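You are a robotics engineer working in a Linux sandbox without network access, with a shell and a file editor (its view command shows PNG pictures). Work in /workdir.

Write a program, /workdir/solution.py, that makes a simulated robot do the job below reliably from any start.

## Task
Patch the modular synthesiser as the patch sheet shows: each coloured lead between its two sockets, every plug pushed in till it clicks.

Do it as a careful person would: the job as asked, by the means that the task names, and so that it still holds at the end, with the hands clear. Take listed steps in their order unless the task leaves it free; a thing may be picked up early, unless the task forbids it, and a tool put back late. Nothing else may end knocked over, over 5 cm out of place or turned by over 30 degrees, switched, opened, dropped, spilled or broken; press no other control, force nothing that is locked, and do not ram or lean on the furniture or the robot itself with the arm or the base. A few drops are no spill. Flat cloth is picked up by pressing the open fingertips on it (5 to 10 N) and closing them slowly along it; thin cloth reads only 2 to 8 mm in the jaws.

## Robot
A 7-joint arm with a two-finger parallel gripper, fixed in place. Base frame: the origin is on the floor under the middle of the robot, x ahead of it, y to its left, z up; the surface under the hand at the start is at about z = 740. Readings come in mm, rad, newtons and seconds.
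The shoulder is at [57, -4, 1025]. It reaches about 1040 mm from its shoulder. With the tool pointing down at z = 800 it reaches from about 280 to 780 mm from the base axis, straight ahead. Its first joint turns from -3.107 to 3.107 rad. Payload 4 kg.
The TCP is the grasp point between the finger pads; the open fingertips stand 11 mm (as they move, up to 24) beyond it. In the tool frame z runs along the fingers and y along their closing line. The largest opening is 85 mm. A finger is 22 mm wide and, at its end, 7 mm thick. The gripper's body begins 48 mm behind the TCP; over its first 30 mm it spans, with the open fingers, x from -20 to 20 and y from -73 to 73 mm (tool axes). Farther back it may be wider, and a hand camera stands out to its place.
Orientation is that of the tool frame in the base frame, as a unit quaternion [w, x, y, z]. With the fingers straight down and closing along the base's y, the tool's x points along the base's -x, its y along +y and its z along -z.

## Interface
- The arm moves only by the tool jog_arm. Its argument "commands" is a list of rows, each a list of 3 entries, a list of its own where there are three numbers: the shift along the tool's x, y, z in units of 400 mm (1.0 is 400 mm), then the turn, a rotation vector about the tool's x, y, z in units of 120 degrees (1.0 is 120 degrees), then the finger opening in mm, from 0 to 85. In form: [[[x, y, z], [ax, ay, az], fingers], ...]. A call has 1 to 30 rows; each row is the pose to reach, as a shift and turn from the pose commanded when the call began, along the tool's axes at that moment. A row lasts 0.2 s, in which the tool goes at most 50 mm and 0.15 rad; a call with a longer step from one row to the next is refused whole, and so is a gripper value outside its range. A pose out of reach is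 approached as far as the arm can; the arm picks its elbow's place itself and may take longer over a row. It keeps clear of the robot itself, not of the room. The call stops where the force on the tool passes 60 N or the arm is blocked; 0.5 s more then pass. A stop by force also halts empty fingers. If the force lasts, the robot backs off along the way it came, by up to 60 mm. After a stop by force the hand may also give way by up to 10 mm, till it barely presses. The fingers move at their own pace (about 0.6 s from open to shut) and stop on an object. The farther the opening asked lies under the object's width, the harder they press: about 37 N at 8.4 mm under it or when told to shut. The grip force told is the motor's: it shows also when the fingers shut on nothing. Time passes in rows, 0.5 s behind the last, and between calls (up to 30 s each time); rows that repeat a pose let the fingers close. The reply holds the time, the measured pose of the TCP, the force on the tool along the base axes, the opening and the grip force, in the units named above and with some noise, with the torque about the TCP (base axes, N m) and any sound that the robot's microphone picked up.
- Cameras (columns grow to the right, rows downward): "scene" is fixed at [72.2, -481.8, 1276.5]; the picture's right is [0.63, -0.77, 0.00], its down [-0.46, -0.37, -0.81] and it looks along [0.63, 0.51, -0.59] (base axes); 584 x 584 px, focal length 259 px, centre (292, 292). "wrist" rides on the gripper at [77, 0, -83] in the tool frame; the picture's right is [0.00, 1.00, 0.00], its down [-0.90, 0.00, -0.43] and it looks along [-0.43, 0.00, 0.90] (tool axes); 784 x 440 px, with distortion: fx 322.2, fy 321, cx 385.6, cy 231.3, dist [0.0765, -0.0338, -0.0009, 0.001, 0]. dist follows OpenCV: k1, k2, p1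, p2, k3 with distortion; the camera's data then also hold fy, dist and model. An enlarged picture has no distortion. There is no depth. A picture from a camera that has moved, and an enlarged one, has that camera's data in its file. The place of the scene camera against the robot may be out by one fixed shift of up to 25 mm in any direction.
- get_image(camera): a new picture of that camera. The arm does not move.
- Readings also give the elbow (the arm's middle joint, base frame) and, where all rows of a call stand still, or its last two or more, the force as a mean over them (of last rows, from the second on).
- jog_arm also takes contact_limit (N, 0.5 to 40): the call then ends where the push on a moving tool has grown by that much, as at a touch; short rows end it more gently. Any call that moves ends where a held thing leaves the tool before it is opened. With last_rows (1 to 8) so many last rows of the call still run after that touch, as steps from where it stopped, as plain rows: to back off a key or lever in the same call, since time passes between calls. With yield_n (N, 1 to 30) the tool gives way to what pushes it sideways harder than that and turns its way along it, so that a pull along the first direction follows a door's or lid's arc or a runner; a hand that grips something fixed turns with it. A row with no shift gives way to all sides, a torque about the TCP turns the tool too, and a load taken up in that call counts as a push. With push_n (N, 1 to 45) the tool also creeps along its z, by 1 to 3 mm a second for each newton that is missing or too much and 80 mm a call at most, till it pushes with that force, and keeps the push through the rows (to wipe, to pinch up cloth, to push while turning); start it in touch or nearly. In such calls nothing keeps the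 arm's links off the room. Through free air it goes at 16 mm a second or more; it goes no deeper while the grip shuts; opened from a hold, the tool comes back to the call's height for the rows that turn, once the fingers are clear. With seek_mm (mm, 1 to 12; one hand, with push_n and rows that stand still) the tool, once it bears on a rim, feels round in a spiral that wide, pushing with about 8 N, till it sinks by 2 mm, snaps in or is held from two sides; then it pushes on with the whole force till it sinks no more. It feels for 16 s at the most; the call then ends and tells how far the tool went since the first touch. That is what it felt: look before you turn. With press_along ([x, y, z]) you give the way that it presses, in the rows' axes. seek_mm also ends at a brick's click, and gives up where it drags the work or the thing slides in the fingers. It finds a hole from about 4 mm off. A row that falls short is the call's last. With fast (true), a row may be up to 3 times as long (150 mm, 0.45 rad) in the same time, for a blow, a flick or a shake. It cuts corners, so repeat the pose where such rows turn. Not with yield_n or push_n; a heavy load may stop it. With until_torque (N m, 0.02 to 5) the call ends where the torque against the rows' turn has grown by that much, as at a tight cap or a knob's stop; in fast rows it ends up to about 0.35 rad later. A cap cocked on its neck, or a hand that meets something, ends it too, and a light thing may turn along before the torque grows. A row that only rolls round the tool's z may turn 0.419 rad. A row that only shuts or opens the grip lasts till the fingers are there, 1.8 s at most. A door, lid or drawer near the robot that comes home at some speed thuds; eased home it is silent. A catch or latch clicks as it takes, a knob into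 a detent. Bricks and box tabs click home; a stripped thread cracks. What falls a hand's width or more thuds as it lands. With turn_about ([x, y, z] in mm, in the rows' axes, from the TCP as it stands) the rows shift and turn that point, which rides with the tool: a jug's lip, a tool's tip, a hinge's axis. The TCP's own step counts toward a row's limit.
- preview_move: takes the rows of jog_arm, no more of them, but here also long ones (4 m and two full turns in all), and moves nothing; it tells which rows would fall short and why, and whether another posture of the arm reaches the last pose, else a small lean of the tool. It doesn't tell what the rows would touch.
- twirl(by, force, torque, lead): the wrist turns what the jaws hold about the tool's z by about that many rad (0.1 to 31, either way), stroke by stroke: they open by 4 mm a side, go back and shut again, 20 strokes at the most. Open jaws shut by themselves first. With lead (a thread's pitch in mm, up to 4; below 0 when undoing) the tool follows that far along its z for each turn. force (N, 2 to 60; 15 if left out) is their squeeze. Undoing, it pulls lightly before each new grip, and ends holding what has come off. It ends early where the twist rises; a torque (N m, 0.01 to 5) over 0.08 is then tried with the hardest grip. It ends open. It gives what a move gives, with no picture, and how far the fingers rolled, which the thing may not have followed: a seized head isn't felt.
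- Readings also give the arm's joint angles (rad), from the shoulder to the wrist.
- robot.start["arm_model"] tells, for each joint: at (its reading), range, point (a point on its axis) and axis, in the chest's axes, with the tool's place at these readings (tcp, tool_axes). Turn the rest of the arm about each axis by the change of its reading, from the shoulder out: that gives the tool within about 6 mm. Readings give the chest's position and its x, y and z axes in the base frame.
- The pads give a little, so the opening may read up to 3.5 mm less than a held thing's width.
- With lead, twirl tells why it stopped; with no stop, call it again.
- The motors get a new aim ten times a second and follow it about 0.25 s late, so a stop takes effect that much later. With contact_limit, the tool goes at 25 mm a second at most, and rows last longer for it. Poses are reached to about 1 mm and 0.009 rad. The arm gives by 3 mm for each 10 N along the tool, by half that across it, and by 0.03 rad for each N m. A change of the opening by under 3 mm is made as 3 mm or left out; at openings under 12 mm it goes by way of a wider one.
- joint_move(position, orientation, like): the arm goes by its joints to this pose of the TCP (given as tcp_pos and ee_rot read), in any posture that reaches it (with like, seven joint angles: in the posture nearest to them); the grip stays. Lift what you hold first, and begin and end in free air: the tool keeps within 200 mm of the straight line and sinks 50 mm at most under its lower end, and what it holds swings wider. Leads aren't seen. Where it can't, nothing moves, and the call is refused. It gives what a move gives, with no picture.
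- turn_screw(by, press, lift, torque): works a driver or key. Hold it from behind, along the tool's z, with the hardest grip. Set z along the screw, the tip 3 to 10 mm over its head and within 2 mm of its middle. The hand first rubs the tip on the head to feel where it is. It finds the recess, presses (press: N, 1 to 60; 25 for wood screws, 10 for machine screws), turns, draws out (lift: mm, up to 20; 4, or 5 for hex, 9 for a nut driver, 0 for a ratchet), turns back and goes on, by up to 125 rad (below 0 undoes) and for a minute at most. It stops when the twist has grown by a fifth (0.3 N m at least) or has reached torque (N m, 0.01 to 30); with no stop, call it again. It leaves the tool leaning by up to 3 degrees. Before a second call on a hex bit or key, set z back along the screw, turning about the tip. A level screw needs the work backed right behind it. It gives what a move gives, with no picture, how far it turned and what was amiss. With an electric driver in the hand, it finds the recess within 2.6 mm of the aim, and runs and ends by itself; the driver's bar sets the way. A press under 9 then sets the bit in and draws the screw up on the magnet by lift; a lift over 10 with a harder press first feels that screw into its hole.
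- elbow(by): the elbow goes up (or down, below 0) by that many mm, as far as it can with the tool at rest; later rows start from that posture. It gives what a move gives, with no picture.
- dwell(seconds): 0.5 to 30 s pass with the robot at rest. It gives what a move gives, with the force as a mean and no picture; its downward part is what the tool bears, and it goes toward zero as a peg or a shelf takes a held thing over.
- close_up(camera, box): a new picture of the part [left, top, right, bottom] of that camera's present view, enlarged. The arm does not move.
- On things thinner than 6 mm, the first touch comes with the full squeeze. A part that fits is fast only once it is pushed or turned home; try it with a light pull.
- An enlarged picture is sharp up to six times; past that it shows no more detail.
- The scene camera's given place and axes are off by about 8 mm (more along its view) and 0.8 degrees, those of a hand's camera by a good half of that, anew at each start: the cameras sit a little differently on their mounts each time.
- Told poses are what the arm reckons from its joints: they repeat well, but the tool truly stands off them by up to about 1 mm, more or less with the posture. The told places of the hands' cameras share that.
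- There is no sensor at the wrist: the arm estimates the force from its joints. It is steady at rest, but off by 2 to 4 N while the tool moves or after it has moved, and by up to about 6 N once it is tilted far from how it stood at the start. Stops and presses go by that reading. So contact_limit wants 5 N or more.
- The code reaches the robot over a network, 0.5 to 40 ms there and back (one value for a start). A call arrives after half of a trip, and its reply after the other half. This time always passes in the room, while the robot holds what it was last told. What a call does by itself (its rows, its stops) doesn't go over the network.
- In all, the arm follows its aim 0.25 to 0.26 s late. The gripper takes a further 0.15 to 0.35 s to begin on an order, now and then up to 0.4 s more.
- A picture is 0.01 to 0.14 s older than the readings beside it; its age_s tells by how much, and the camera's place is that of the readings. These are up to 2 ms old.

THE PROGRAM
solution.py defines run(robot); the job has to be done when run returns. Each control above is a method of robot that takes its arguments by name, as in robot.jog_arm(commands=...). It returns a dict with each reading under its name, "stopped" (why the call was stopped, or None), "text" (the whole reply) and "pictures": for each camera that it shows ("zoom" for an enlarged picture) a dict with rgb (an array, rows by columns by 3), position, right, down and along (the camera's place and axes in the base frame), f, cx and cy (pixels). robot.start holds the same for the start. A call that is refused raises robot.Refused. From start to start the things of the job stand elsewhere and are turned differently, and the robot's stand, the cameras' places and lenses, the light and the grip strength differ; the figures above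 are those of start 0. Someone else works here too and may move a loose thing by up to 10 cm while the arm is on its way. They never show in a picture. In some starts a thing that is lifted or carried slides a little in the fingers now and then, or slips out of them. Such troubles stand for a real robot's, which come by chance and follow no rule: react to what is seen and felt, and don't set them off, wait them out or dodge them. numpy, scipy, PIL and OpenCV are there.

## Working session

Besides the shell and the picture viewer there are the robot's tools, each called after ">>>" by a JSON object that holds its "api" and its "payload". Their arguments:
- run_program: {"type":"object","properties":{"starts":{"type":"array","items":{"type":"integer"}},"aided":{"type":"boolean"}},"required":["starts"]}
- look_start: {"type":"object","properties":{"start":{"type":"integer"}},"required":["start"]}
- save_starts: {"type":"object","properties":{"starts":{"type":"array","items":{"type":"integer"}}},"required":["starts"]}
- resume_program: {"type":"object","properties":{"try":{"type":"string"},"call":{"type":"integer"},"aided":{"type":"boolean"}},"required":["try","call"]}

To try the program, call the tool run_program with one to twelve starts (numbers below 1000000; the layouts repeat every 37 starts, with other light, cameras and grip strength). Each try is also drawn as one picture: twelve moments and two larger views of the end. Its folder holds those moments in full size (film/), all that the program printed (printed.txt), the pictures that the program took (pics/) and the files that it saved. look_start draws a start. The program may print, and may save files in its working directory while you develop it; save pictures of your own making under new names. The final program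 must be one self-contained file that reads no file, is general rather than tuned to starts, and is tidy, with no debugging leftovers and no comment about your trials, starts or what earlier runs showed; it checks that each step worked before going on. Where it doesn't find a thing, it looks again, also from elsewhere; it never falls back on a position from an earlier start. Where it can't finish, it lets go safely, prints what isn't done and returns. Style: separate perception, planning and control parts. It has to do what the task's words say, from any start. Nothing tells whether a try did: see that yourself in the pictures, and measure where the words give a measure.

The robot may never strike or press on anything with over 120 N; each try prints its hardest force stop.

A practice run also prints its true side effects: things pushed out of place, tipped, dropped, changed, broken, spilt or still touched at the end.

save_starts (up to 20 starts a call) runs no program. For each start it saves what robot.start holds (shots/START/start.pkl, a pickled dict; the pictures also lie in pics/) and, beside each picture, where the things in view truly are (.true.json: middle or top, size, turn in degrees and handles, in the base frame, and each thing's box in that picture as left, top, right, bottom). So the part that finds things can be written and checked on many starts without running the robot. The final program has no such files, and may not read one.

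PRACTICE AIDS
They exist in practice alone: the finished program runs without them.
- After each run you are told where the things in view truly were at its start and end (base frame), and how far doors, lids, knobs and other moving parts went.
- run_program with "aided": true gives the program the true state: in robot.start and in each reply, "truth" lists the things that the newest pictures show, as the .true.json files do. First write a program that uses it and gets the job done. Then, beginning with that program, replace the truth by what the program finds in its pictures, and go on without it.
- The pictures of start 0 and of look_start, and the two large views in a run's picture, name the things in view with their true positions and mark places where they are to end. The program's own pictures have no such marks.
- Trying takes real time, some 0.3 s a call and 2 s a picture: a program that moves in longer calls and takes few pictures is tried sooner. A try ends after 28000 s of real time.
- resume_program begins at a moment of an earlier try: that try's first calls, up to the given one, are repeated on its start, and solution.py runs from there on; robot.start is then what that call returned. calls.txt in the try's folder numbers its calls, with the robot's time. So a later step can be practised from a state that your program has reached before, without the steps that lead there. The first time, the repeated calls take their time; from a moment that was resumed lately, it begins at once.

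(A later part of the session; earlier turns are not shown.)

```bash
cd /workdir/dev; cat src/50_kin.py; cat mk.sh; cat dbg.py; cat lib.py; cat tr.sh
```

```text
# =============================================================================
# Planning: the arm
# =============================================================================

UPPER_ARM, FOREARM, HAND_LENGTH = 421.0, 314.4, 309.5
WRIST_NEAREST, WRIST_FARTHEST = 275.0, 722.0
MAST_PLACE, MAST_CLEARANCE = np.array([-58.0, 170.0]), 92.0
BACKGROUND_FRONT, BACKGROUND_HEIGHT = -250.0, 320.0
JOINT_ROOM, MOST_STRAIN = 0.45, 0.17
ROW_TURN = 8.0


def block_corners(xs, ys, zs):
    return list(itertools.product(xs, ys, zs))


@functools.lru_cache(maxsize=None)
def hand_outline(opening):
    """Points on the outside of the hand and wrist, in tool axes."""
    outer = opening / 2 + FINGER_THICKNESS
    knuckle = 62 + opening * 0.14
    rim = [(42 * math.cos(a), 42 * math.sin(a), z)
           for a in np.arange(0, 6.28, 0.785) for z in (-100, -160, -230, -300, -350)]
    return np.array(
        block_corners((-11, 11), (-opening / 2 - 7, opening / 2 + 7), (FINGER_TIP,))
        + block_corners((-11, 11), (-outer, outer), (15, 0))
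        + block_corners((-18, 18), (-outer - 14, outer + 14), (-15,))
        + block_corners((-20, 20), (-knuckle, -30, 0, 30, knuckle), (-50, -75))
        + block_corners((-53, -30), (-16, 16), (-80, -120))
        + [(x, y, z) for x, z in ((63, -94), (87, -80), (98, -103)) for y in (-14, 14)]
        + block_corners((40, 76), (-46, 0, 46), (-140, -165)) + rim, float)


def needs_flip(first, last):
    return abs(first[4] - last[4]) > 2.2


class Kinematics:
    """A model of the arm and of the way its controller follows a path."""

    def __init__(self, start):
        model = start["arm_model"]
        chest, chest_axes = np.array(start["chest position"]), np.array(start["chest axes"]).T
        self.rest = np.array(model["at"])
        self.points = np.array(model["point"]) @ chest_axes.T + chest
        self.joint_axes = np.array([unit(chest_axes @ axis) for axis in model["axis"]])
        self.tool_place = chest_axes @ model["tcp"] + chest
        u, _, vt = np.linalg.svd(chest_axes @ np.array(model["tool_axes"]).T)
        self.tool_axes = u @ vt
        self.shoulder = np.array([*self.points[0, :2], self.points[1, 2]])
        self.limits = np.array(model["range"]) + (0.05, -0.05)
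        self.limits[3, 0] = 0.25

    def forward(self, joints):
        """The tool's place and axes, the Jacobian (per metre), and a point of each joint."""
        turn, shift = np.eye(3), np.zeros(3)
        points, axes = np.empty((7, 3)), np.empty((7, 3))
        for i, (point, axis) in enumerate(zip(self.points, self.joint_axes)):
            points[i], axes[i] = turn @ point + shift, turn @ axis
            turn = turn @ turn_matrix(axis * (joints[i] - self.rest[i]))
            shift = points[i] - turn @ point
        place = turn @ self.tool_place + shift
        return place, turn @ self.tool_axes, np.vstack([np.cross(axes, place - points).T / 1000, axes.T]), points

    def step(self, joints, pose):
        """The joints after a short move to the pose, the elbow giving way to the mast; None where it falls short."""
        joints = self._solve(joints, pose)
        if joints is None or self.clear_of_itself(joints):
            return joints
        return next(filter(self.clear_of_itself, self._swung(joints, pose, 0.2)), None)

    def _swung(self, joints, pose, angle):
        """The postures in that pose with the elbow swung a little either way."""
        swing = angle * np.linalg.svd(self.forward(joints)[2])[2][-1]
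        trials = [self._solve(np.clip(joints + way * swing, *self.limits.T), pose) for way in (1, -1)]
        return [trial for trial in trials if trial is not None]

    def _solve(self, joints, pose):
        target_axes = pose.axes
        for _ in range(8):
            place, axes, jacobian, _ = self.forward(joints)
            error = np.concatenate([(pose.place - place) / 1000, cv2.Rodrigues(target_axes @ axes.T)[0].ravel()])
            if np.linalg.norm(error[:3]) < 0.001 and np.linalg.norm(error[3:]) < 0.005:
                return joints
            change = self._damped(jacobian, error)
            allowed = np.clip(joints + change, *self.limits.T) - joints
            stuck = np.abs(allowed - change) > 1e-9
            if stuck.any():
                change = allowed
                change[~stuck] = self._damped(jacobian[:, ~stuck], error - jacobian[:, stuck] @ allowed[stuck])
            joints = np.clip(joints + np.clip(change, -0.25, 0.25), *self.limits.T)
        return None

    @staticmethod
    def _damped(jacobian, error):
        return jacobian.T @ np.linalg.solve(jacobian @ jacobian.T + 1e-4 * np.eye(6), error)

    def clearances(self, joints):
        """By how much the arm keeps clear of the mast, the hand of the shoulder, and the elbow of the desk."""
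        place, _, _, points = self.forward(joints)
        shares = np.linspace(0, 1, 7)[:, None]
        links = [a + (b - a) * shares for a, b in ((points[1], points[3]), (points[3], points[5]), (points[5], place))]
        return (np.linalg.norm(np.vstack(links)[:, :2] - MAST_PLACE, axis=1).min() - MAST_CLEARANCE,
                np.linalg.norm((links[2] - self.shoulder)[:, :2], axis=1).min() - 150,
                points[3, 2] - NOMINAL_DESK_Z - 280)

    def clear_of_itself(self, joints):
        return min(self.clearances(joints)) > 0

    def follow(self, joints, poses):
        """The joints along a row of nearby poses, or None."""
        track = [joints]
        for pose in poses:
            track.append(self.step(track[-1], pose))
            if track[-1] is None:
                return None
        return track

    def postures(self, pose):
        """The joint angles in which the arm reaches the pose, with its wrist bent the usual way or flipped.

        The last joint's stop lies where the camera faces outward, or inward once the wrist is flipped.
        """
        if self.overreach(pose):
            return []
        rolled = Pose(pose.place, pose.azimuth + 180, -pose.tilt, -pose.lean)
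        found = self._plain_postures(pose) + [self._flipped(joints, rolled, side)
                                              for joints in self._plain_postures(rolled) for side in (1, -1)]
        eased = [self.eased(joints, pose) for joints in found if joints is not None]
        return sorted((joints for joints in eased if self.strain(joints) < MOST_STRAIN), key=self.strain)

    def _plain_postures(self, pose):
        """The postures that are reached from high over the desk, with the elbow up, turning the hand either way."""
        bearing = self.bearing(pose.place)
        turn = wrap(pose.azimuth - bearing)
        tracks = []
        for roll in (turn + 180, turn - 180):
            if abs(roll) < 240:
                joints = np.radians([min(bearing, 85), 12, 0, 88, 0, 80, np.clip(roll, -150, 150)])
                start = Pose.from_axes(*self.forward(joints)[:2])
                tracks.append(self.follow(joints, resampled([start, pose.turned_near(start.azimuth)], 60)))
        return [track[-1] for track in tracks if track]

    def _flipped(self, joints, pose, side):
        """The posture with the wrist flipped and the elbow swung to that side, the hand half a turn on; or None."""
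        for _ in range(16):
            best = max([joints, *filter(self.clear_of_itself, self._swung(joints, pose, 0.2))],
                       key=lambda trial: side * trial[4])
            if best is joints or side * joints[4] > JOINT_ROOM:
                break
            joints = best
        flipped = joints * (1, 1, 1, 1, 1, -1, 1) - (0, 0, 0, 0, side * math.pi, 0, 0)
        return flipped if self.limits[4, 0] < flipped[4] < self.limits[4, 1] else None

    def waypoints(self, first, last):
        """Postures high over the desk that lead from one to the other, by a straight wrist where it has to flip."""
        def raised(joints, bearing, shoulder, bend):
            twist, roll = np.clip(joints[[4, 6]], -2.6, 2.6)
            return np.array([*np.radians([bearing, shoulder, 0, 85]), twist, math.copysign(bend, joints[5]), roll])

        ends = [raised(joints, np.clip(self.bearing(self.forward(joints)[0]), -30, 70), 10, 1.3)
                for joints in (first, last)]
        flip = [raised(joints, 20, -12, 0.26) for joints in (first, last) if needs_flip(first, last)]
        return [ends[0], *flip, ends[1]]

    def strain(self, joints):
        """How near the joints are to their limits and the arm to the mast, and how far the elbow is swung aside."""
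        room = np.minimum(joints - self.limits[:, 0], self.limits[:, 1] - joints)
        return (np.sum(np.maximum(JOINT_ROOM - room, 0) ** 2) + 0.01 * joints[2] ** 2
                + (max(0.0, 30 - self.clearances(joints)[0]) / 100) ** 2)

    def eased(self, joints, pose):
        """The posture with the elbow swung to where there is the least strain."""
        for _ in range(12):
            best = min([joints, *filter(self.clear_of_itself, self._swung(joints, pose, 0.12))], key=self.strain)
            if best is joints:
                break
            joints = best
        return joints

    def bearing(self, point):
        return azimuth_of(point - self.shoulder)

    def overreach(self, pose):
        """Positive where the pose is too far out for the arm, negative where too near, else zero."""
        fingers = pose.axes[:, 2]
        wrist = pose.place - fingers * HAND_LENGTH - self.shoulder
        span = np.linalg.norm(wrist)
        if span > WRIST_FARTHEST:
            return 1
        if span < WRIST_NEAREST or np.linalg.norm(wrist[:2]) < 170:
            return -1
        droop = math.acos((span ** 2 + FOREARM ** 2 - UPPER_ARM ** 2) / (2 * span * FOREARM))
        forearm = direction(azimuth_of(wrist), math.degrees(math.asin(wrist[2] / span) - droop))
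        return int(forearm @ fingers < math.cos(self.limits[5, 1] - 0.04))

    def leaning_out(self, pose):
        """The pose with the fingers pointing outward, the more the farther it is from the shoulder."""
        angle = np.interp(np.linalg.norm((pose.place - self.shoulder)[:2]), (330, 630), (0, 32))
        turn = math.radians(pose.azimuth - self.bearing(pose.place))
        return replace(pose, tilt=angle * math.cos(turn), lean=-angle * math.sin(turn))

    def within_reach(self, pose):
        """The pose, moved level toward or away from the shoulder until it is in reach."""
        outward = heading(self.bearing(pose.place))
        side = self.overreach(pose)
        if not side:
            return pose
        short, enough = 0.0, 8.0
        while enough < 400 and self.overreach(pose.shifted(-side * enough * outward)) == side:
            short, enough = enough, enough * 1.5
        for _ in range(5):
            middle = (short + enough) / 2
            if self.overreach(pose.shifted(-side * middle * outward)) == side:
                short = middle
            else:
                enough = middle
        return pose.shifted(-side * enough * outward)


def clears_things(pose, opening, synth, margin=3.0):
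    """Whether the hand keeps clear of the desk, the case and the things behind it."""
    points = pose.to_base(hand_outline(opening))
    _, front, height = synth.desk_coordinates(points).T
    return (synth.case_distance(points).min() > margin and height.min() > min(margin, 0) - 0.5
            and np.all((front > BACKGROUND_FRONT) | (height > BACKGROUND_HEIGHT)))


def row_count(first, second, stride):
    """How many rows it takes from one pose to the other."""
    azimuth, tilt, lean = second.azimuth - first.azimuth, second.tilt - first.tilt, second.lean - first.lean
    skew = math.sin(math.radians(max(abs(first.lean), abs(second.lean))))
    turn = math.sqrt(azimuth ** 2 + tilt ** 2 + lean ** 2 + 2 * abs(azimuth * tilt) * skew)
    return max(np.linalg.norm(second.place - first.place) / stride, turn / ROW_TURN)


def resampled(corners, stride):
    """Evenly spaced poses through the corners, without the first one."""
    marks = np.cumsum([0] + [row_count(a, b, stride) + 1e-6 for a, b in zip(corners, corners[1:])])
    poses = []
    for mark in np.linspace(0, marks[-1], math.ceil(marks[-1]) + 1)[1:]:
        i = min(np.searchsorted(marks, mark), len(corners) - 1)
        poses.append(corners[i - 1].blend(corners[i], (mark - marks[i - 1]) / (marks[i] - marks[i - 1])))
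    return poses


def smoothed(start, poses, length):
    """A running mean over the poses; one as long as a hanging plug's swing keeps it still."""
    table = np.array([[*p.place, p.azimuth, p.tilt, p.lean]
                      for p in [start] * (length - 1) + poses + poses[-1:] * (length - 1)])
    means = np.lib.stride_tricks.sliding_window_view(table, length, axis=0).mean(axis=-1)
    return [Pose(row[:3], *row[3:]) for row in means]


#!/bin/bash
# mk.sh [maxrounds] [experiment file] -> debug build ; mk.sh final -> clean build
cd /workdir/dev
if [ "$1" = final ]; then cat src/*.py > ../solution.py; else cat src/*.py dbg.py $2 | sed "s/_MAXROUNDS=99/_MAXROUNDS=${1:-99}/" > ../solution.py; fi
python -c "import ast;ast.parse(open('/workdir/solution.py').read())"; wc -l ../solution.py


# ---- development wrapper
import time as _time, pickle as _pickle, traceback as _tb
_lines=[]
_print=print
def print(*a):
    s=' '.join(str(x) for x in a);_lines.append(f'[{len(_R.log)-1}|{_R.t:.0f}] '+s)
class _Rec:
    def __init__(s,robot): s._r=robot;s.start=robot.start;s.Refused=robot.Refused;s.log=[('start',{},s._strip(robot.start))];s.t=0;s.truth={}
    def _strip(s,r):
        r=dict(r);r['pictures']={c:{k:v for k,v in p.items() if k!='rgb'} for c,p in r.get('pictures',{}).items()};return r
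    def __getattr__(s,name):
        f=getattr(s._r,name)
        def g(**kw):
            r=f(**kw);s.log.append((name,kw,s._strip(r)));s.t=r.get('t',s.t)
            x=[l for l in r.get('text','').splitlines() if l.startswith(('heard','stopped','the tool went'))]
            if x: print('   ~',name,' | '.join(x)[:170])
            return r
        return g
def _sy(): return _J.lookout.synth
def _fmt(x):
    d=_sy().desk_coordinates
    if isinstance(x,Move):
        return f'{x.plug.colour}@{d(x.plug.place).round()} az{wrap(x.plug.azimuth-_sy().azimuth):.0f} tilt{x.tilt} f{int(x.flipped)} l{x.lean:.0f} -> {x.socket or d(x.goal.place).round()} park{None if x.park is None else d(x.park)[:2].round()} turn{x.turn:.0f}'+('' if x.draw is None else f' draw{d(x.draw)[:2].round()}')+('' if x.twin is None else f' bend{bend_side(x.plug,x.twin):.0f}')
    if isinstance(x,Plug): return f'{x.place.round(1)} th{math.degrees(math.atan2(x.axis[2],-x.axis[0])):.1f}'
    if isinstance(x,float): return f'{x:.1f}'
    if isinstance(x,(Planner,Synth)): return ''
    return str(x)
def _trace(cls,name,before=False):
    f=getattr(cls,name)
    def g(j,*a,**k):
        if before: print(name,*[_fmt(x) for x in a])
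        r=f(j,*a,**k)
        d=_sy().desk_coordinates
        if name=='look_at_leads':
            _states.append((len(_R.log)-1,j.synth.origin,j.synth.azimuth,j.arm.calibration.mount.copy(),j.arm.calibration.wood,j.scene.edge))
            _scenes.append((len(_R.log)-1,{**j.scene.__dict__,'synth':(j.synth.origin,j.synth.azimuth),'loose':{c:[(p.place,p.axis) for p in ps] for c,ps in j.scene.loose.items()},'maps':{c:cv2.imencode('.png',(m*255).astype(np.uint8))[1] for c,m in j.scene.maps.items()}},[(p.colour,p.place,p.axis) for p in _J.history.failures]))
            print('survey',len(j.scene.seated),' '.join(f'{c[0]}({d(p.place)[0]:.0f},{d(p.place)[1]:.0f},{wrap(p.azimuth-j.synth.azimuth):.0f})' for c,ps in j.scene.loose.items() for p in ps))
            if len(_states)>=_MAXROUNDS: raise GiveUp('round limit of the test')
        elif name=='check_sockets': print('  gaps',{n:round(float(g_),1) for n,g_ in j.gaps.items()})
        elif name=='sight_plug': print('  plug',d(r[0].place).round(1),f'az{wrap(r[0].azimuth-j.synth.azimuth):.1f} p{r[0].pitch:.1f}')
        elif name=='sight_socket': print('  socket',((r.origin-j.synth.origin)@j.synth.panel_axes).round(1))
        elif name=='lower_to':
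            if r>2: print('  lowered short by',_fmt(r))
        elif name=='socket_gap': print('  socket_gap',*a,_fmt(r))
        elif not before: print(' ',name,_fmt(r[0] if isinstance(r,tuple) else r))
        return r
    setattr(cls,name,g)
_states=[];_scenes=[];_MAXROUNDS=99
#EXPERIMENT
for _n in ('look_at_leads','sight_plug','sight_grip','sight_socket','socket_gap'): _trace(Lookout,_n)
_trace(Job,'check_sockets');_trace(Arm,'lower_to');_trace(Job,'unhook',True)
for _n in ('make','press_again','push_home','hop','slide_case','bring_back','lay_down','unplug'): _trace(Hand,_n,True)
for _n in ('draw_out',): _trace(Hand,_n)
_init=Job.__init__
def _init2(s,robot):
    global _J
    _J=s;_init(s,robot)
Job.__init__=_init2
_run=run
def run(robot):
    global _R
    _R=_Rec(robot);t0=_time.time();np.set_printoptions(suppress=True)
    try: _run(_R)
    except Exception: print(_tb.format_exc())
    finally:
        _pickle.dump(_R.log,open('log.pkl','wb'));_pickle.dump(_states,open('states.pkl','wb'));_pickle.dump(_scenes,open('scenes.pkl','wb'))
        open('trace.txt','w').write('\n'.join(_lines)+'\n')
        _print(_lines[-1][-300:],'| setbacks',sum('Setback:' in l for l in _lines),'| real',round(_time.time()-t0))
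import glob,pickle,json,time,sys
_src=''.join(open(f).read() for f in sorted(glob.glob('/workdir/dev/src/*.py')))
open('/workdir/dev/built.py','w').write(_src)
sys.path.insert(0,'/workdir/dev')
from built import *
from mont import mont,load
np.set_printoptions(suppress=True,precision=2,linewidth=170)
def things(s):
    T={}
    for c in ('scene','wrist'):
        for t in json.load(open(f'/workdir/shots/{s}/pics/000_{c}.true.json'))['things']: T[(t['name'],tuple(t['centre']))]=t
    return list(T.values())
def true_plug(t):
    a=direction(t['yaw']-90,t['tilt']-90);return Plug(t['name'].split()[0],np.array(t['centre'])-14*a,a)
def true_synth(T):
    for t in T:
        if t['name'].startswith('mod'): return Synth(np.array(t['centre'])-61.6*heading(t['yaw']+90)-7*UP,t['yaw']+90)
def pic(f):
    j=json.load(open(f[:-4]+'.json'));j['rgb']=cv2.imread(f)[:,:,::-1].copy();return j
def rlog(d): return pickle.load(open(d+'/log.pkl','rb'))
def run_views(d,cal,kind='wrist'):
    return [View(pic(f),cal) for f in sorted(glob.glob(f'{d}/pics/*_{kind}.png'))]
def survey_of(d):
    cal=Calibration();V=run_views(d,cal)[:7]
    sy=next(s for s in map(find_synth,V) if s)
    for reach in (9,3.5,3.5): sy,m=fit_synth(V,sy,reach,10,True)
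    cal.learn_wood(V,sy);return cal,V,sy
def rdir(r): return r if r.startswith('/') else f'/workdir/runs/{r.replace("_","_start")}'
def run_pics(d):
    L=rlog(d);F=sorted((f for f in glob.glob(d+'/pics/*.png') if not f.split('/')[-1].startswith('000')),key=lambda f:int(f.split('/')[-1].split('_')[0]))
    return dict(zip([i for i,x in enumerate(L) if x[0] in('get_image','close_up')],F))
def pose_at(L,i):
    r=next(x[2] for x in L[i::-1] if 'tcp_pos' in x[2]);w,x,y,z=r['ee_rot']
    return Pose.from_axes(r['tcp_pos'],Rotation.from_quat([x,y,z,w]).as_matrix())
def state_at(d,i):
    S=pickle.load(open(d+'/states.pkl','rb'));s=([x for x in S if x[0]<=i] or S[:1])[-1]
    cal=Calibration();cal.mount=s[3];cal.wood=s[4];return cal,Synth(s[1],s[2]),s[5]
def view_at(d,i): return View(pic(run_pics(d)[i]),state_at(d,i)[0])
def truth_at(L,i):
    T=L[i][2].get('truth',[]);return T['things'] if isinstance(T,dict) else T
#!/bin/bash
# short trace
for r in "$@"; do echo "== $r"; grep -vE '\]   (plug|sight_grip|socket )' /workdir/runs/${r/_/_start}/trace.txt | sed -E 's/; the commanded pose.*//; s/the force on the tool changed by as much as was asked/CONTACT/; s/it sank and bears again, or is held from two sides/sank/; s/the tool went since the first touch/went/; s/stopped in row [0-9]+: //; s/   ~ jog_arm/ ~/; s/[\x27]//g; s/\. +/ /g; s/parkNone //' | awk '/went:.*snap.*sank/{next} /gaps/{ if ($0 !~ /: ([4-9]|[1-9][0-9]|inf)/) next; } /survey/{ if (!ENVIRON["S"]) next } {print}' | cut -c1-170; done
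```

```bash
cd /workdir/dev; sed -n 78,104p src/60_choice.py; cat ed.py; cat rp.py; cat sh.py; cat top.py; cat q.py
```

```text
    def pairs(self, colour):
        """Each loose plug of that lead, with the other one (or itself, where there is none)."""
        plugs = self.scene.loose[colour]
        return list(zip(plugs, plugs[::-1]))

    # ---- single plugs

    def can_grasp(self, plug, tilt, flipped=False, lean=0.0):
        pose = grasp_pose(plug, tilt, flipped, self.synth.desk_z, lean)
        return (not self.kinematics.overreach(pose) and not self.kinematics.overreach(pose.shifted(UP * 30))
                and clears_things(pose, GRASP_OPENING, self.synth, 5.0))

    def shifting_grasps(self, plug):
        """The (tilt, flipped, lean) with which a plug can be taken, leaning only where it must."""
        def possible(leans):
            return [(tilt, flipped, lean) for lean, tilt, flipped in itertools.product(leans, SHIFTING_TILTS, (False, True))
                    if self.can_grasp(plug, tilt, flipped, lean)]

        return possible((0.0,)) or possible(STRETCHING_LEANS)

    def inserting_tilts(self, colour, number):
        """The tilts with which a plug may be taken off the desk for that socket, with some reach to spare."""
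        def reaches(tilt):
            grip = level.in_tool(grasp_pose(level, tilt, False, 0))
            return not any(self.kinematics.overreach(holding(grip, self.synth.plug_at(number, colour, gap)))
                           for gap in (-12, STANDOFF))

def sub(path, old, new):
    s=open('src/'+path).read()
    assert s.count(old)==1, (path, s.count(old), old[:70])
    open('src/'+path,'w').write(s.replace(old,new))
def between(path,a,b,new):
    s=open('src/'+path).read();assert s.count(a)==1,(path,s.count(a),a)
    i=s.index(a);k=s.index(b,i) if b else len(s);open('src/'+path,'w').write(s[:i]+new+s[k:])
from lib import *
import offplan
PATCH=offplan.PATCH
def replay(r,call):
    d=rdir(r);L=rlog(d);S=pickle.load(open(d+'/scenes.pkl','rb'));_,s,fails=[x for x in S if x[0]<=call][-1]
    sy=Synth(*s['synth'])
    sc=Scene(sy,s['edge'],s['seated'],{c:[Plug(c,*p) for p in ps] for c,ps in s['loose'].items()},{c:cv2.imdecode(m,0).astype(np.float32)/255 for c,m in s['maps'].items()})
    H=History();H.failures=[Plug(*f) for f in fails];K=Kinematics(L[0][2])
    return Planner(sc,PATCH,K,H),sc,sy,K,L
def explain(move,sy,K):
    grasp=move.grasp(sy.desk_z);grip=move.plug.in_tool(grasp);entry=overhead(K,grasp,sy.desk_z)
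    ps=K.postures(entry);print(offplan.fmt(sy,replace(move,posture=np.ones(7))),'postures',len(ps))
    for j in ps:
        st=move.stages(sy,K,grasp,grip);j0=j
        path=fine_path(K,entry,[*close_looks(K,grasp,sy),grasp,*itertools.chain(*st.values())],40)
        if move.socket: path+=resampled([path[-1],path[-1].shifted(sy.inward*STANDOFF)],40)
        for i,p in enumerate(path):
            n=K.step(j,p);ok=clears_things(p,PLUG_WIDTH,sy,1.0)
            if n is None or not ok: print('   ',j0,'|',i,len(path),'clear',ok,sy.desk_coordinates(p.place).round(),round(p.azimuth-sy.azimuth),round(p.tilt),round(p.lean),j);break
            j=n
        else: print('   ',j0,'ok')
# sh.py cols scale run:call,call ...   (nearest picture at or before each call)
from lib import *
ims=[];sc=float(sys.argv[2])
for a in sys.argv[3:]:
    r,cs=a.split(':');P=run_pics(rdir(r))
    for c in cs.split(','):
        k=max(i for i in P if i<=int(c));im=cv2.resize(cv2.imread(P[k]),None,fx=sc,fy=sc,interpolation=cv2.INTER_AREA)
        cv2.putText(im,f'{r}:{k}',(5,16),0,0.5,(0,255,255),1);ims.append(im)
cv2.imwrite('/workdir/dev/o.png',mont(ims,int(sys.argv[1])))
# top.py cols x0 x1 run:call,...  desk top views
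from lib import *
ims=[];x0,x1=map(int,sys.argv[2:4])
for a in sys.argv[4:]:
    r,cs=a.split(':');d=rdir(r);L=rlog(d);P=run_pics(d)
    for c in map(int,cs.split(',')):
        cal,sy,e=state_at(d,c);ks=[k for k in P if k<=c and L[k][0]=='get_image'];j=max([i for i in range(c) if L[i][0]=='jog_arm' and i<ks[-1] and L[i][2]['width']<80],default=0)
        V=[view_at(d,k) for k in ks if k>j]
        R,F=np.meshgrid(np.arange(x0,x1,1.),np.arange(-120,280,1.));pts=sy.on_desk(np.stack([R,F,0*R+3],-1))
        img=np.zeros(R.shape+(3,),np.uint8);near=np.full(R.shape,1e9)
        for v in V:
            ok=cv2.resize(well_seen(v,sy,pts[::4,::4]).astype(np.uint8),R.shape[::-1])>0;dist=np.where(ok,np.linalg.norm(pts-v.place,axis=-1),np.where(v.shows(pts),1e6,1e9))
            m=dist<near;img[m]=v.sample(v.rgb,pts)[m];near=np.minimum(near,dist)
        img=img[:,:,::-1].copy();cv2.rectangle(img,(-x0-230,-5),(-x0+230,143),(255,255,255),1)
        for s in (1,-1): cv2.circle(img,(-x0+s*190,118),8,(0,0,255),1)
        cv2.putText(img,f'{r}:{c}',(5,16),0,0.5,(0,255,255),1);ims.append(img)
cv2.imwrite('o.png',mont(ims,int(sys.argv[1])))
from lib import *
d=rdir(sys.argv[1]);L=rlog(d);a,b=map(int,sys.argv[2].split('-'))
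for i in range(a,b+1):
    n,kw,r=L[i]
    if 'tcp_pos' not in r: print(i,n);continue
    cal,sy,e=state_at(d,i);p=pose_at(L,i)
    print(i,n,f"t{r['t']:.1f}",sy.desk_coordinates(p.place).round(0),f'az{wrap(p.azimuth-sy.azimuth):.0f} ti{p.tilt:.0f} le{p.lean:.0f}','F',(np.array(r['ft_force'])@sy.desk_axes).round(1),'w',r['width'],'j',np.array(r['joint angles']).round(2),{k:v for k,v in kw.items() if k not in('commands','position','orientation','like','press_along')},len(kw.get('commands',[])),(r['stopped'] or '')[:60])
```

```bash
cd /workdir/dev; cat src/10_view.py src/20_panel.py; ./tr.sh 023_113 | head -120
```

```text
# =============================================================================
# Perception: pictures and colours
# =============================================================================

# Colours as (log red/green, log blue/green), measured from the desk's wood.
LEAD_CHROMA = {"red": (0.88, 0.08), "yellow": (0.07, -1.0), "blue": (-0.55, 0.87),
               "green": (-0.85, -0.30), "purple": (0.40, 0.95)}
GREY_CHROMA = (-0.13, 0.27)
USUAL_WOOD_CHROMA = (0.20, -0.36)


def chroma_of(rgb):
    logs = np.log(rgb.astype(np.float32) + 8)
    return np.stack([logs[..., 0] - logs[..., 1], logs[..., 2] - logs[..., 1]], axis=-1)


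def blur(image, sigma):
    return cv2.GaussianBlur(image, (0, 0), sigma)


def disc(radius):
    return cv2.getStructuringElement(cv2.MORPH_ELLIPSE, (2 * radius + 1, 2 * radius + 1))


def peaks(response, radius, floor, most):
    """The (column, row) of the strongest local maxima."""
    rows, columns = np.nonzero((response >= cv2.dilate(response, disc(radius))) & (response > floor))
    order = np.argsort(-response[rows, columns])[:most]
    return np.column_stack([columns[order], rows[order]])


class Calibration:
    """What is learnt about the hand camera: its mounting error and colour cast."""

    def __init__(self):
        self.mount = np.zeros(6)
        self.wood = np.array(USUAL_WOOD_CHROMA, np.float32)

    def learn_wood(self, views, synth):
        right, front = np.meshgrid(np.arange(-300, 301, 6.0), np.arange(40, 141, 6.0))
        points = synth.on_desk(np.stack([right, front, 0 * right], axis=-1))
        samples = np.vstack([view.sample(view.rgb, points)[view.shows(points)] for view in views])
        samples = samples[samples.mean(axis=1) > 60]
        if len(samples) > 200:
            self.wood = np.median(chroma_of(samples), axis=0)


class View:
    """A picture of the hand camera, with the geometry to measure in it."""

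    def __init__(self, picture, calibration):
        self.rgb = np.ascontiguousarray(picture["rgb"])
        self.calibration = calibration
        self.told_place = np.array(picture["position"], float)
        u, _, vt = np.linalg.svd(np.column_stack([picture["right"], picture["down"], picture["along"]]))
        self.told_axes = u @ vt
        self.focal = np.array([picture["f"], picture.get("fy", picture["f"])], float)
        self.centre = np.array([picture["cx"], picture["cy"]], float)
        self.distortion = np.array(picture.get("dist", np.zeros(5)), float)
        self.size = np.array(self.rgb.shape[1::-1])
        self._colour_maps = {}

    def frame(self, mount=None):
        mount = self.calibration.mount if mount is None else mount
        return self.told_place + self.told_axes @ mount[:3], self.told_axes @ turn_matrix(mount[3:])

    @property
    def place(self):
        return self.frame()[0]

    def project(self, points, mount=None):
        place, axes = self.frame(mount)
        local = (np.asarray(points) - place) @ axes
        depth = np.maximum(local[..., 2], 1e-3)
        x, y = local[..., 0] / depth, local[..., 1] / depth
        k1, k2, p1, p2, k3 = self.distortion
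        r2 = np.minimum(x * x + y * y, 2.4)
        radial = 1 + r2 * (k1 + r2 * (k2 + r2 * k3))
        bent = np.stack([x * radial + 2 * p1 * x * y + p2 * (r2 + 2 * x * x),
                         y * radial + 2 * p2 * x * y + p1 * (r2 + 2 * y * y)], axis=-1)
        return np.clip(bent * self.focal + self.centre, -1e4, 1e4)

    def rays(self, pixels):
        matrix = np.array([[self.focal[0], 0, self.centre[0]], [0, self.focal[1], self.centre[1]], [0, 0, 1]])
        flat = cv2.undistortPoints(np.asarray(pixels, float).reshape(-1, 1, 2), matrix, self.distortion)
        rays = np.column_stack([flat.reshape(-1, 2), np.ones(len(flat))]) @ self.frame()[1].T
        return rays / np.linalg.norm(rays, axis=1, keepdims=True)

    def at_height(self, pixels, z):
        """Where the pixels' rays meet the level z."""
        rays = self.rays(pixels)
        return self.place + rays * ((z - self.place[2]) / np.minimum(rays[:, 2], -1e-3))[:, None]

    def shows(self, points, border=2):
        pixels = self.project(points)
        return np.all((pixels >= border) & (pixels <= self.size - 1 - border), axis=-1)

    def mm_per_pixel(self, point):
        return np.linalg.norm(point - self.place) / self.focal[0]

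    def sample(self, image, points):
        """The image's values at a grid of points in space; zero outside the picture."""
        pixels = self.project(points).astype(np.float32)
        return cv2.remap(image, pixels[..., 0], pixels[..., 1], cv2.INTER_LINEAR)

    def _map(self, name, make):
        key = (name, tuple(self.calibration.wood))
        if key not in self._colour_maps:
            self._colour_maps[key] = make().astype(np.float32)
        return self._colour_maps[key]

    @property
    def grey(self):
        return self._map("grey", lambda: self.rgb.mean(axis=2))

    @property
    def chroma(self):
        return self._map("chroma", lambda: chroma_of(blur(self.rgb.astype(np.float32), 0.6)) - self.calibration.wood)

    def colour(self, name):
        """For each pixel, from 0 to 1, how far it has the colour of that lead."""
        def make():
            plain = np.array(GREY_CHROMA if name in ("blue", "purple") else (0.0, 0.0))
            span = np.array(LEAD_CHROMA[name]) - plain
            offset = (self.chroma - plain) / (span @ span)
            share, aside = offset @ span, np.abs(offset @ (-span[1], span[0]))
            return np.clip((share - 0.15) / 0.6, 0, 1) * np.clip((0.52 * share + 0.05 - aside) / 0.12, 0, 1)
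        return self._map(name, make)

    def shade(self, name):
        """For each pixel, how dark it is in the channel in which that lead is darkest."""
        channel = np.argmin((LEAD_CHROMA[name][0] + USUAL_WOOD_CHROMA[0], 0, LEAD_CHROMA[name][1]))
        return self._map(("shade", channel), lambda: -np.log(blur(self.rgb[..., channel].astype(np.float32), 0.6) + 25))
# =============================================================================
# Perception: the front panel
# =============================================================================

def spot_pattern(inner, outer, margin, softness):
    """A ring (or a dot, with no inner radius) on a dark ground, in pixels."""
    half = int(math.ceil(outer + margin))
    radius = np.hypot(*np.mgrid[-half:half + 1, -half:half + 1])
    shape = np.clip(outer - radius + 0.5, 0, 1) * (np.clip(radius - inner + 0.5, 0, 1) if inner else 1)
    return blur(shape.astype(np.float32), softness)


def likeness(image, pattern):
    """The normalised correlation with a pattern, centred on each pixel."""
    half = pattern.shape[0] // 2
    return cv2.copyMakeBorder(cv2.matchTemplate(image, pattern, cv2.TM_CCOEFF_NORMED),
                              half, half, half, half, cv2.BORDER_CONSTANT, value=0)


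def redness(view):
    red, green, blue = np.moveaxis(view.rgb.astype(np.float32), -1, 0)
    return red - np.maximum(green, blue)


def guess_synths(view, socket_z):
    """Likely places of the synthesiser, from the pattern of its lamps and rings."""
    rings = np.max([likeness(view.grey, spot_pattern(r / 2, r, r / 4, 0.9))
                    for r in 4.5 * 1.25 ** np.arange(7)], axis=0)
    red = view.chroma[..., 0]
    lamps = np.max([blur(red, s) - blur(red, 3 * s) for s in (1.0, 2.0, 3.5)], axis=0)
    lamps *= blur(cv2.erode(view.grey, disc(3)), 4) < 0.6 * np.percentile(view.grey, 75)
    lamp_rise = Synth(np.zeros(3), 0).on_panel(LAMPS[0])[2]
    spots = peaks(lamps, 6, 0.12, 40)
    if len(spots) < 2:
        return []
    spots = view.at_height(spots, socket_z + lamp_rise)
    rings, lamps = cv2.dilate(rings, disc(3)), cv2.dilate(np.minimum(lamps / 0.25, 1), disc(3))
    guesses = []
    for left, right in itertools.permutations(spots, 2):
        azimuth, gap = azimuth_of(right - left) + 90, np.linalg.norm(right - left)
        if heading(azimuth) @ (left - view.place) <= 0:
            continue
        for first, second in itertools.combinations(LAMPS, 2):
            if abs(gap / (second[0] - first[0]) - 1) < 0.07:
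                origin = (left + right) / 2 - Synth(np.zeros(3), azimuth).on_panel((first + second) / 2)
                synth = Synth(origin, azimuth)
                score = (np.maximum(view.sample(rings, synth.on_panel(RINGS[None])) - 0.45, 0).sum()
                         + view.sample(lamps, synth.on_panel(LAMPS[None])).sum())
                guesses.append((score, synth))
    return [synth for _, synth in sorted(guesses, key=lambda guess: -guess[0])[:5]]


def match_marks(view, synth, reach):
    """Rings, lamps and screws near their expected places: (panel points, pixels)."""
    scale = 4.0
    softness = scale * max(0.35, 0.9 * view.mm_per_pixel(synth.origin))
    kinds = [(RINGS, view.grey, spot_pattern(3.7 * scale, 7.4 * scale, 2 * scale, softness), reach),
             (LAMPS, redness(view), spot_pattern(0, 2.8 * scale, 3 * scale, softness), reach)]
    if reach < 4:
        kinds.append((SCREWS, view.grey, spot_pattern(0, 2.2 * scale, 1.2 * scale, softness), 2.5))
    marks, pixels = [], []
    for points, image, pattern, leeway in kinds:
        slack = int(leeway * scale)
        half = pattern.shape[0] // 2 + slack
        rows, columns = np.mgrid[-half:half + 1, -half:half + 1] / scale
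        window = np.stack([columns, rows, 0 * rows], axis=-1)
        for point in points[view.shows(synth.on_panel(points), border=6)]:
            patch = view.sample(image, synth.on_panel(point + window))
            match = cv2.matchTemplate(patch, pattern, cv2.TM_CCOEFF_NORMED)
            _, best, _, (x, y) = cv2.minMaxLoc(match)
            if best < 0.8 or np.ptp(patch) < 15 or min(x, y) < 1 or max(x, y) > 2 * slack - 1:
                continue
            finer = [(a - c) / (2 * (a - 2 * b + c) - 1e-9)
                     for a, b, c in (match[y, x - 1:x + 2], match[y - 1:y + 2, x])]
            found = point + np.array([x + finer[0] - slack, y + finer[1] - slack, 0]) / scale
            marks.append(point)
            pixels.append(view.project(synth.on_panel(found)))
    return np.reshape(marks, (-1, 3)), np.reshape(pixels, (-1, 2))


def fit_synth(views, synth, reach, height_doubt=1.0, calibrate=False):
    """Fit the panel to its marks in the views; returns the fit and the marks that agree.

    With calibrate, the camera's mounting error is fitted too.
    """
    calibration = views[0].calibration
    matches = [match_marks(view, synth, reach) for view in views]
    marks = np.vstack([found for found, _ in matches])
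    if len(marks) < 3:
        return synth, marks[:0]
    doubt = np.array([30, 30, height_doubt, 10] + [4.0] * 3 + [0.008] * 3)[:10 if calibrate else 4]

    def errors(values):
        trial = Synth(synth.origin + values[:3], synth.azimuth + values[3])
        mount = values[4:] if calibrate else None
        return np.vstack([(view.project(trial.on_panel(found), mount) - pixels) * view.mm_per_pixel(synth.origin)
                          for view, (found, pixels) in zip(views, matches)])

    start = np.concatenate([np.zeros(4), calibration.mount])[:len(doubt)]
    values = least_squares(lambda v: np.concatenate([errors(v).ravel() / 0.6, v / doubt]),
                           start, loss="soft_l1", x_scale=doubt).x
    agreeing = marks[np.linalg.norm(errors(values), axis=1) < (4.0 if reach > 4 else 2.0)]
    if calibrate:
        calibration.mount = values[4:]
    return Synth(synth.origin + values[:3], synth.azimuth + values[3]), agreeing


def count_of(kind, marks):
    return int(np.isin(marks[:, 1], kind[:, 1]).sum())


def socket_offset(view, synth, number):
    """How far that socket's ring shows from where it is thought to be, or None."""
    for mark, pixel in zip(*match_marks(view, synth, 6)):
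        if np.array_equal(mark, RINGS[number - 1]):
            ray, away = view.rays([pixel])[0], synth.socket(number) - view.place
            return ray * (away @ synth.inward) / (ray @ synth.inward) - away
    return None


def find_synth(view, known=None):
    """The synthesiser as one picture shows it, or None.

    A known place is tried first; its height is then taken as measured.
    """
    socket_z = known.origin[2] if known else NOMINAL_DESK_Z + SOCKET_HEIGHT
    height_doubt = 0.3 if known else 10.0

    def guesses():
        if known:
            yield known
        yield from guess_synths(view, socket_z)

    for guess in guesses():
        synth, _ = fit_synth([view], guess, 9, height_doubt)
        synth, marks = fit_synth([view], synth, 3.5, height_doubt)
        if count_of(LAMPS, marks) >= 3 and len(marks) >= 9:
            return synth
    return None


== 023_113
[20|57] make blue@[-25 122 7.] az-118 tilt22.0 f0 l0 -> 4 park[160 100.] turn118 bend1 
[51|154] make blue@[101 104 7.] az-64 tilt18.0 f0 l0 -> 6 turn64 
[74|233]  ~ went: [1.7, 1.9, -1.4]
[75|234] push_home 6
[76|236]  ~ heard: snap
[91|283] make red@[305 71 7.] az-169 tilt18.0 f0 l0 -> 5 park[-304 100.] turn169 draw[535 57.] bend1 
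[124|386] make red@[-151 115 7.] az79 tilt27.0 f0 l0 -> 1 turn-79 
[146|434] lay_down  1 [ 6.8  0.6 15.5] th30.0 None
[146|434] bring_back
[149|442] Setback: the panel is not where it was seen
[163|476] make red@[-148 118 7.] az68 tilt27.0 f0 l0 -> 1 turn-68 
[181|513] lay_down  1 [ 4.6  0.9 14.2] th28.2 None
[183|529] Setback: the panel is not where it was seen
[197|563] make red@[-173 141 7.] az76 tilt27.0 f0 l0 -> 1 turn-76 
[215|602] lay_down  1 [ 5.2  0.7 15.6] th27.8 None
[217|614] Setback: the panel is not where it was seen
[231|651] make red@[-188 115 7.] az64 tilt27.0 f0 l0 -> 1 turn-64 
[247|685] lay_down  1 [ 8 0.6 11 ] th30.9 None
[249|699] Setback: the panel is not where it was seen
[263|733] unplug 5 -1.7 
[269|755]  ~ heard: pop
[269|755]   draw_out True
[269|755] lay_down  5 [-1.4  0 18.8] th22.0 None
[285|805] make yellow@[-378 132 7.] az160 tilt18.0 f0 l0 -> 8 park[364 100.] turn-160 bend1 
[302|850] bring_back
[305|854] Setback: the yellow plug is not held properly
[315|876] make yellow@[-434 173 7.] az176 tilt0.0 f0 l0 -> [-471 220 7.] turn-80 
[336|926]  ~ heard: thud
[343|952] make yellow@[-487 202 7.] az161 tilt14.0 f1 l0 -> [-428 210 7.] turn-40 
[361|1003]  ~ CONTACT
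[361|1003]   lowered short by 5.7
[371|1024] make yellow@[-427 204 7.] az166 tilt18.0 f0 l0 -> 8 park[-256 100.] turn-166 bend-1 
[398|1100] make yellow@[-134 126 7.] az47 tilt27.0 f0 l0 -> 2 turn-47 
[431|1179] make green@[-300 170 7.] az-161 tilt18.0 f0 l0 -> 7 park[268 100.] turn161 bend1 
[460|1261] make green@[195 112 7.] az-65 tilt18.0 f0 l0 -> 10 turn65 
[493|1338] make purple@[431 1 7.] az-136 tilt18.0 f0 l0 -> 9 park[340 100.] turn136 bend-1 
[520|1407] make purple@[191 117 7.] az-79 tilt18.0 f0 l0 -> 11 turn79 
[532|1425] bring_back
[535|1428] Setback: the purple plug is not held properly
[545|1446] make purple@[190 116 7.] az-84 tilt18.0 f0 l0 -> 11 turn84 
[557|1465] bring_back
[560|1468] Setback: the purple plug is not held properly
[570|1487] make purple@[190 116 7.] az-84 tilt0.0 f0 l0 -> [237 152 7.] turn0 
[594|1537] make purple@[234 149 7.] az-91 tilt18.0 f0 l0 -> 11 turn91 
[627|1616] make red@[ 45 133 7.] az-16 tilt27.0 f0 l0 -> 1 park[-448 100.] turn16 bend-1 
[644|1660]  ~ CONTACT
[644|1660] bring_back
[648|1665]  ~ CONTACT
[648|1665]   lowered short by 6.7
[648|1665] Setback: CONTACT
[658|1684]   socket_gap 4 blue 5.1
[662|1693]   socket_gap 6 blue 5.3
[666|1703]   socket_gap 2 yellow 5.0
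[670|1712]   socket_gap 7 green 21.2
[670|1712]   gaps {4: 5.1, 6: 5.3, 8: 5.5, 2: 5.0, 7: 21.2, 10: 5.2, 9: 5.1, 11: 5.4}
[670|1712] press_again 7 21.2
[675|1723] push_home 7
[685|1740]   gaps {4: -0.4, 6: 0.8, 8: 4.2, 2: 0.1, 7: 5.0, 10: 1.4, 9: 0.6, 11: 1.6}
[689|1752] make red@[27 82 7.] az42 tilt22.0 f0 l0 -> 1 park[-448 100.] turn-42 draw[-29 346.] bend1 
[699|1781] Setback: the red plug does not lie as it was seen
[709|1807]   gaps {4: 1.7, 6: 5.5, 8: 1.4, 2: 2.9, 7: 4.4, 10: 4.3, 9: 2.6, 11: 4.9}
[713|1818] make red@[27 83 7.] az42 tilt18.0 f0 l0 -> 5 park[-304 100.] turn-42 draw[-28 347.] bend1 
[719|1828] Setback: the red plug does not lie as it was seen
[727|1846] make red@[ 94 112 7.] az-171 tilt14.0 f0 l0 -> 5 park[-304 100.] turn-189 draw[ 42 378.] bend1 
[735|1873] Setback: the red plug does not lie as it was seen
[741|1891]   gaps {4: -0.6, 6: 1.6, 8: 4.3, 2: 2.3, 7: 2.6, 10: 1.2, 9: 0.9, 11: 1.5}
[749|1921] make red@[27 82 7.] az42 tilt22.0 f0 l0 -> 1 park[-448 100.] turn-42 draw[-30 345.] bend1 
[757|1948] Setback: the red plug does not lie as it was seen
[767|1974]   gaps {4: -0.1, 6: 5.3, 8: 5.9, 2: 2.2, 7: 3.2, 10: 3.3, 9: 2.3, 11: 4.0}
[771|1985] make red@[ 94 113 7.] az-169 tilt14.0 f0 l0 -> 5 park[196 50.] turn-191 draw[ 42 380.] bend1 
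[779|2013] Setback: the red plug does not lie as it was seen
[785|2030]   gaps {4: 1.3, 6: 4.1, 8: 4.8, 2: 2.9, 7: 4.1, 10: 2.0, 9: 2.8, 11: 2.1}
[789|2041] make red@[27 83 7.] az42 tilt22.0 f0 l0 -> 1 park[-448 100.] turn-42 draw[-29 346.] bend1 
[797|2078] Setback: the red plug does not lie as it was seen
[811|2111]   socket_gap 8 yellow 2.5
[815|2122] make red@[ 94 114 7.] az-168 tilt14.0 f0 l0 -> 5 park[-304 100.] turn-192 draw[ 42 380.] bend1 
[823|2150] Setback: the red plug does not lie as it was seen
[829|2168]   gaps {4: 0.6, 6: 3.8, 8: 5.2, 2: 2.9, 7: 3.5, 10: 3.2, 9: 1.9, 11: 2.2}
[833|2179] make red@[27 82 7.] az42 tilt22.0 f0 l0 -> 1 park[52 63.] turn-42 draw[-29 346.] bend1 
[841|2216] Setback: the red plug does not lie as it was seen
[855|2250]   socket_gap 8 yellow 3.2
[855|2250]   gaps {4: 0.2, 6: 3.9, 8: 3.2, 2: 2.5, 7: 4.6, 10: 5.2, 9: 4.9, 11: 4.5}
[859|2261] make red@[27 83 7.] az42 tilt0.0 f0 l0 -> [-200 121 7.] turn0 
[867|2291] Setback: the red plug does not lie as it was seen
[873|2301]   gaps {4: 2.0, 6: 4.4, 8: 4.3, 2: 4.5, 7: 2.2, 10: 4.1, 9: 1.8, 11: 1.6}
[877|2312] make red@[27 83 7.] az39 tilt0.0 f0 l0 -> [-199 122 7.] turn0 
[883|2324] Setback: the red plug does not lie as it was seen
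[893|2344]   socket_gap 8 yellow 3.0
[893|2344]   gaps {4: 0.8, 6: 5.1, 8: 3.0, 2: 2.3, 7: 3.4, 10: 2.7, 9: 3.6, 11: 2.8}
[901|2374] make red@[27 83 7.] az42 tilt0.0 f0 l0 -> [-200 121 7.] turn0 
[911|2406] Setback: the red plug does not lie as it was seen
[921|2427]   socket_gap 8 yellow 4.8
[921|2427]   gaps {4: 1.3, 6: 4.5, 8: 4.8, 2: 0.6, 7: 5.0, 10: 5.3, 9: 4.1, 11: 4.4}
[925|2438] make red@[27 83 7.] az42 tilt0.0 f0 l0 -> [-200 121 7.] turn0 
[931|2450] Setback: the red plug does not lie as it was seen
[941|2471]   socket_gap 8 yellow 3.5
[941|2471]   gaps {4: 0.2, 6: 4.0, 8: 3.5, 2: 2.8, 7: 3.2, 10: 3.7, 9: 1.7, 11: 1.9}
[949|2500] make red@[ 79 107 7.] az-156 tilt18.0 f0 l0 -> 5 park[196 50.] turn-204 draw[ 42 380.] bend1 
[957|2529] Setback: the red plug does not lie as it was seen
[967|2557]   socket_gap 8 yellow 3.4
[967|2557]   gaps {4: 1.9, 6: 4.4, 8: 3.4, 2: 4.0, 7: 4.3, 10: 3.2, 9: 3.9, 11: 2.8}
[971|2568] make red@[27 83 7.] az41 tilt22.0 f0 l0 -> 1 park[-448 100.] turn-41 draw[-28 347.] bend1 
[981|2607] Setback: the red plug does not lie as it was seen
[995|2640]   socket_gap 8 yellow 3.0
[999|2657]   socket_gap 10 green 5.1
[1003|2684]   socket_gap 11 purple 5.2
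[1003|2684]   gaps {4: 1.3, 6: 4.8, 8: 3.0, 2: 1.2, 7: 4.6, 10: 5.1, 9: 4.6, 11: 5.2}
[1007|2705] make red@[27 84 7.] az42 tilt0.0 f0 l0 -> [-200 121 7.] turn0 
[1017|2736] Setback: the red plug does not lie as it was seen
[1027|2757]   socket_gap 8 yellow 4.3
[1027|2757]   gaps {4: 0.6, 6: 4.3, 8: 4.3, 2: 3.6, 7: 3.9, 10: 4.2, 9: 3.3, 11: 5.3}
[1027|2757] Stopped, as too many steps failed Not done: red in socket 1, red in socket 5.
```

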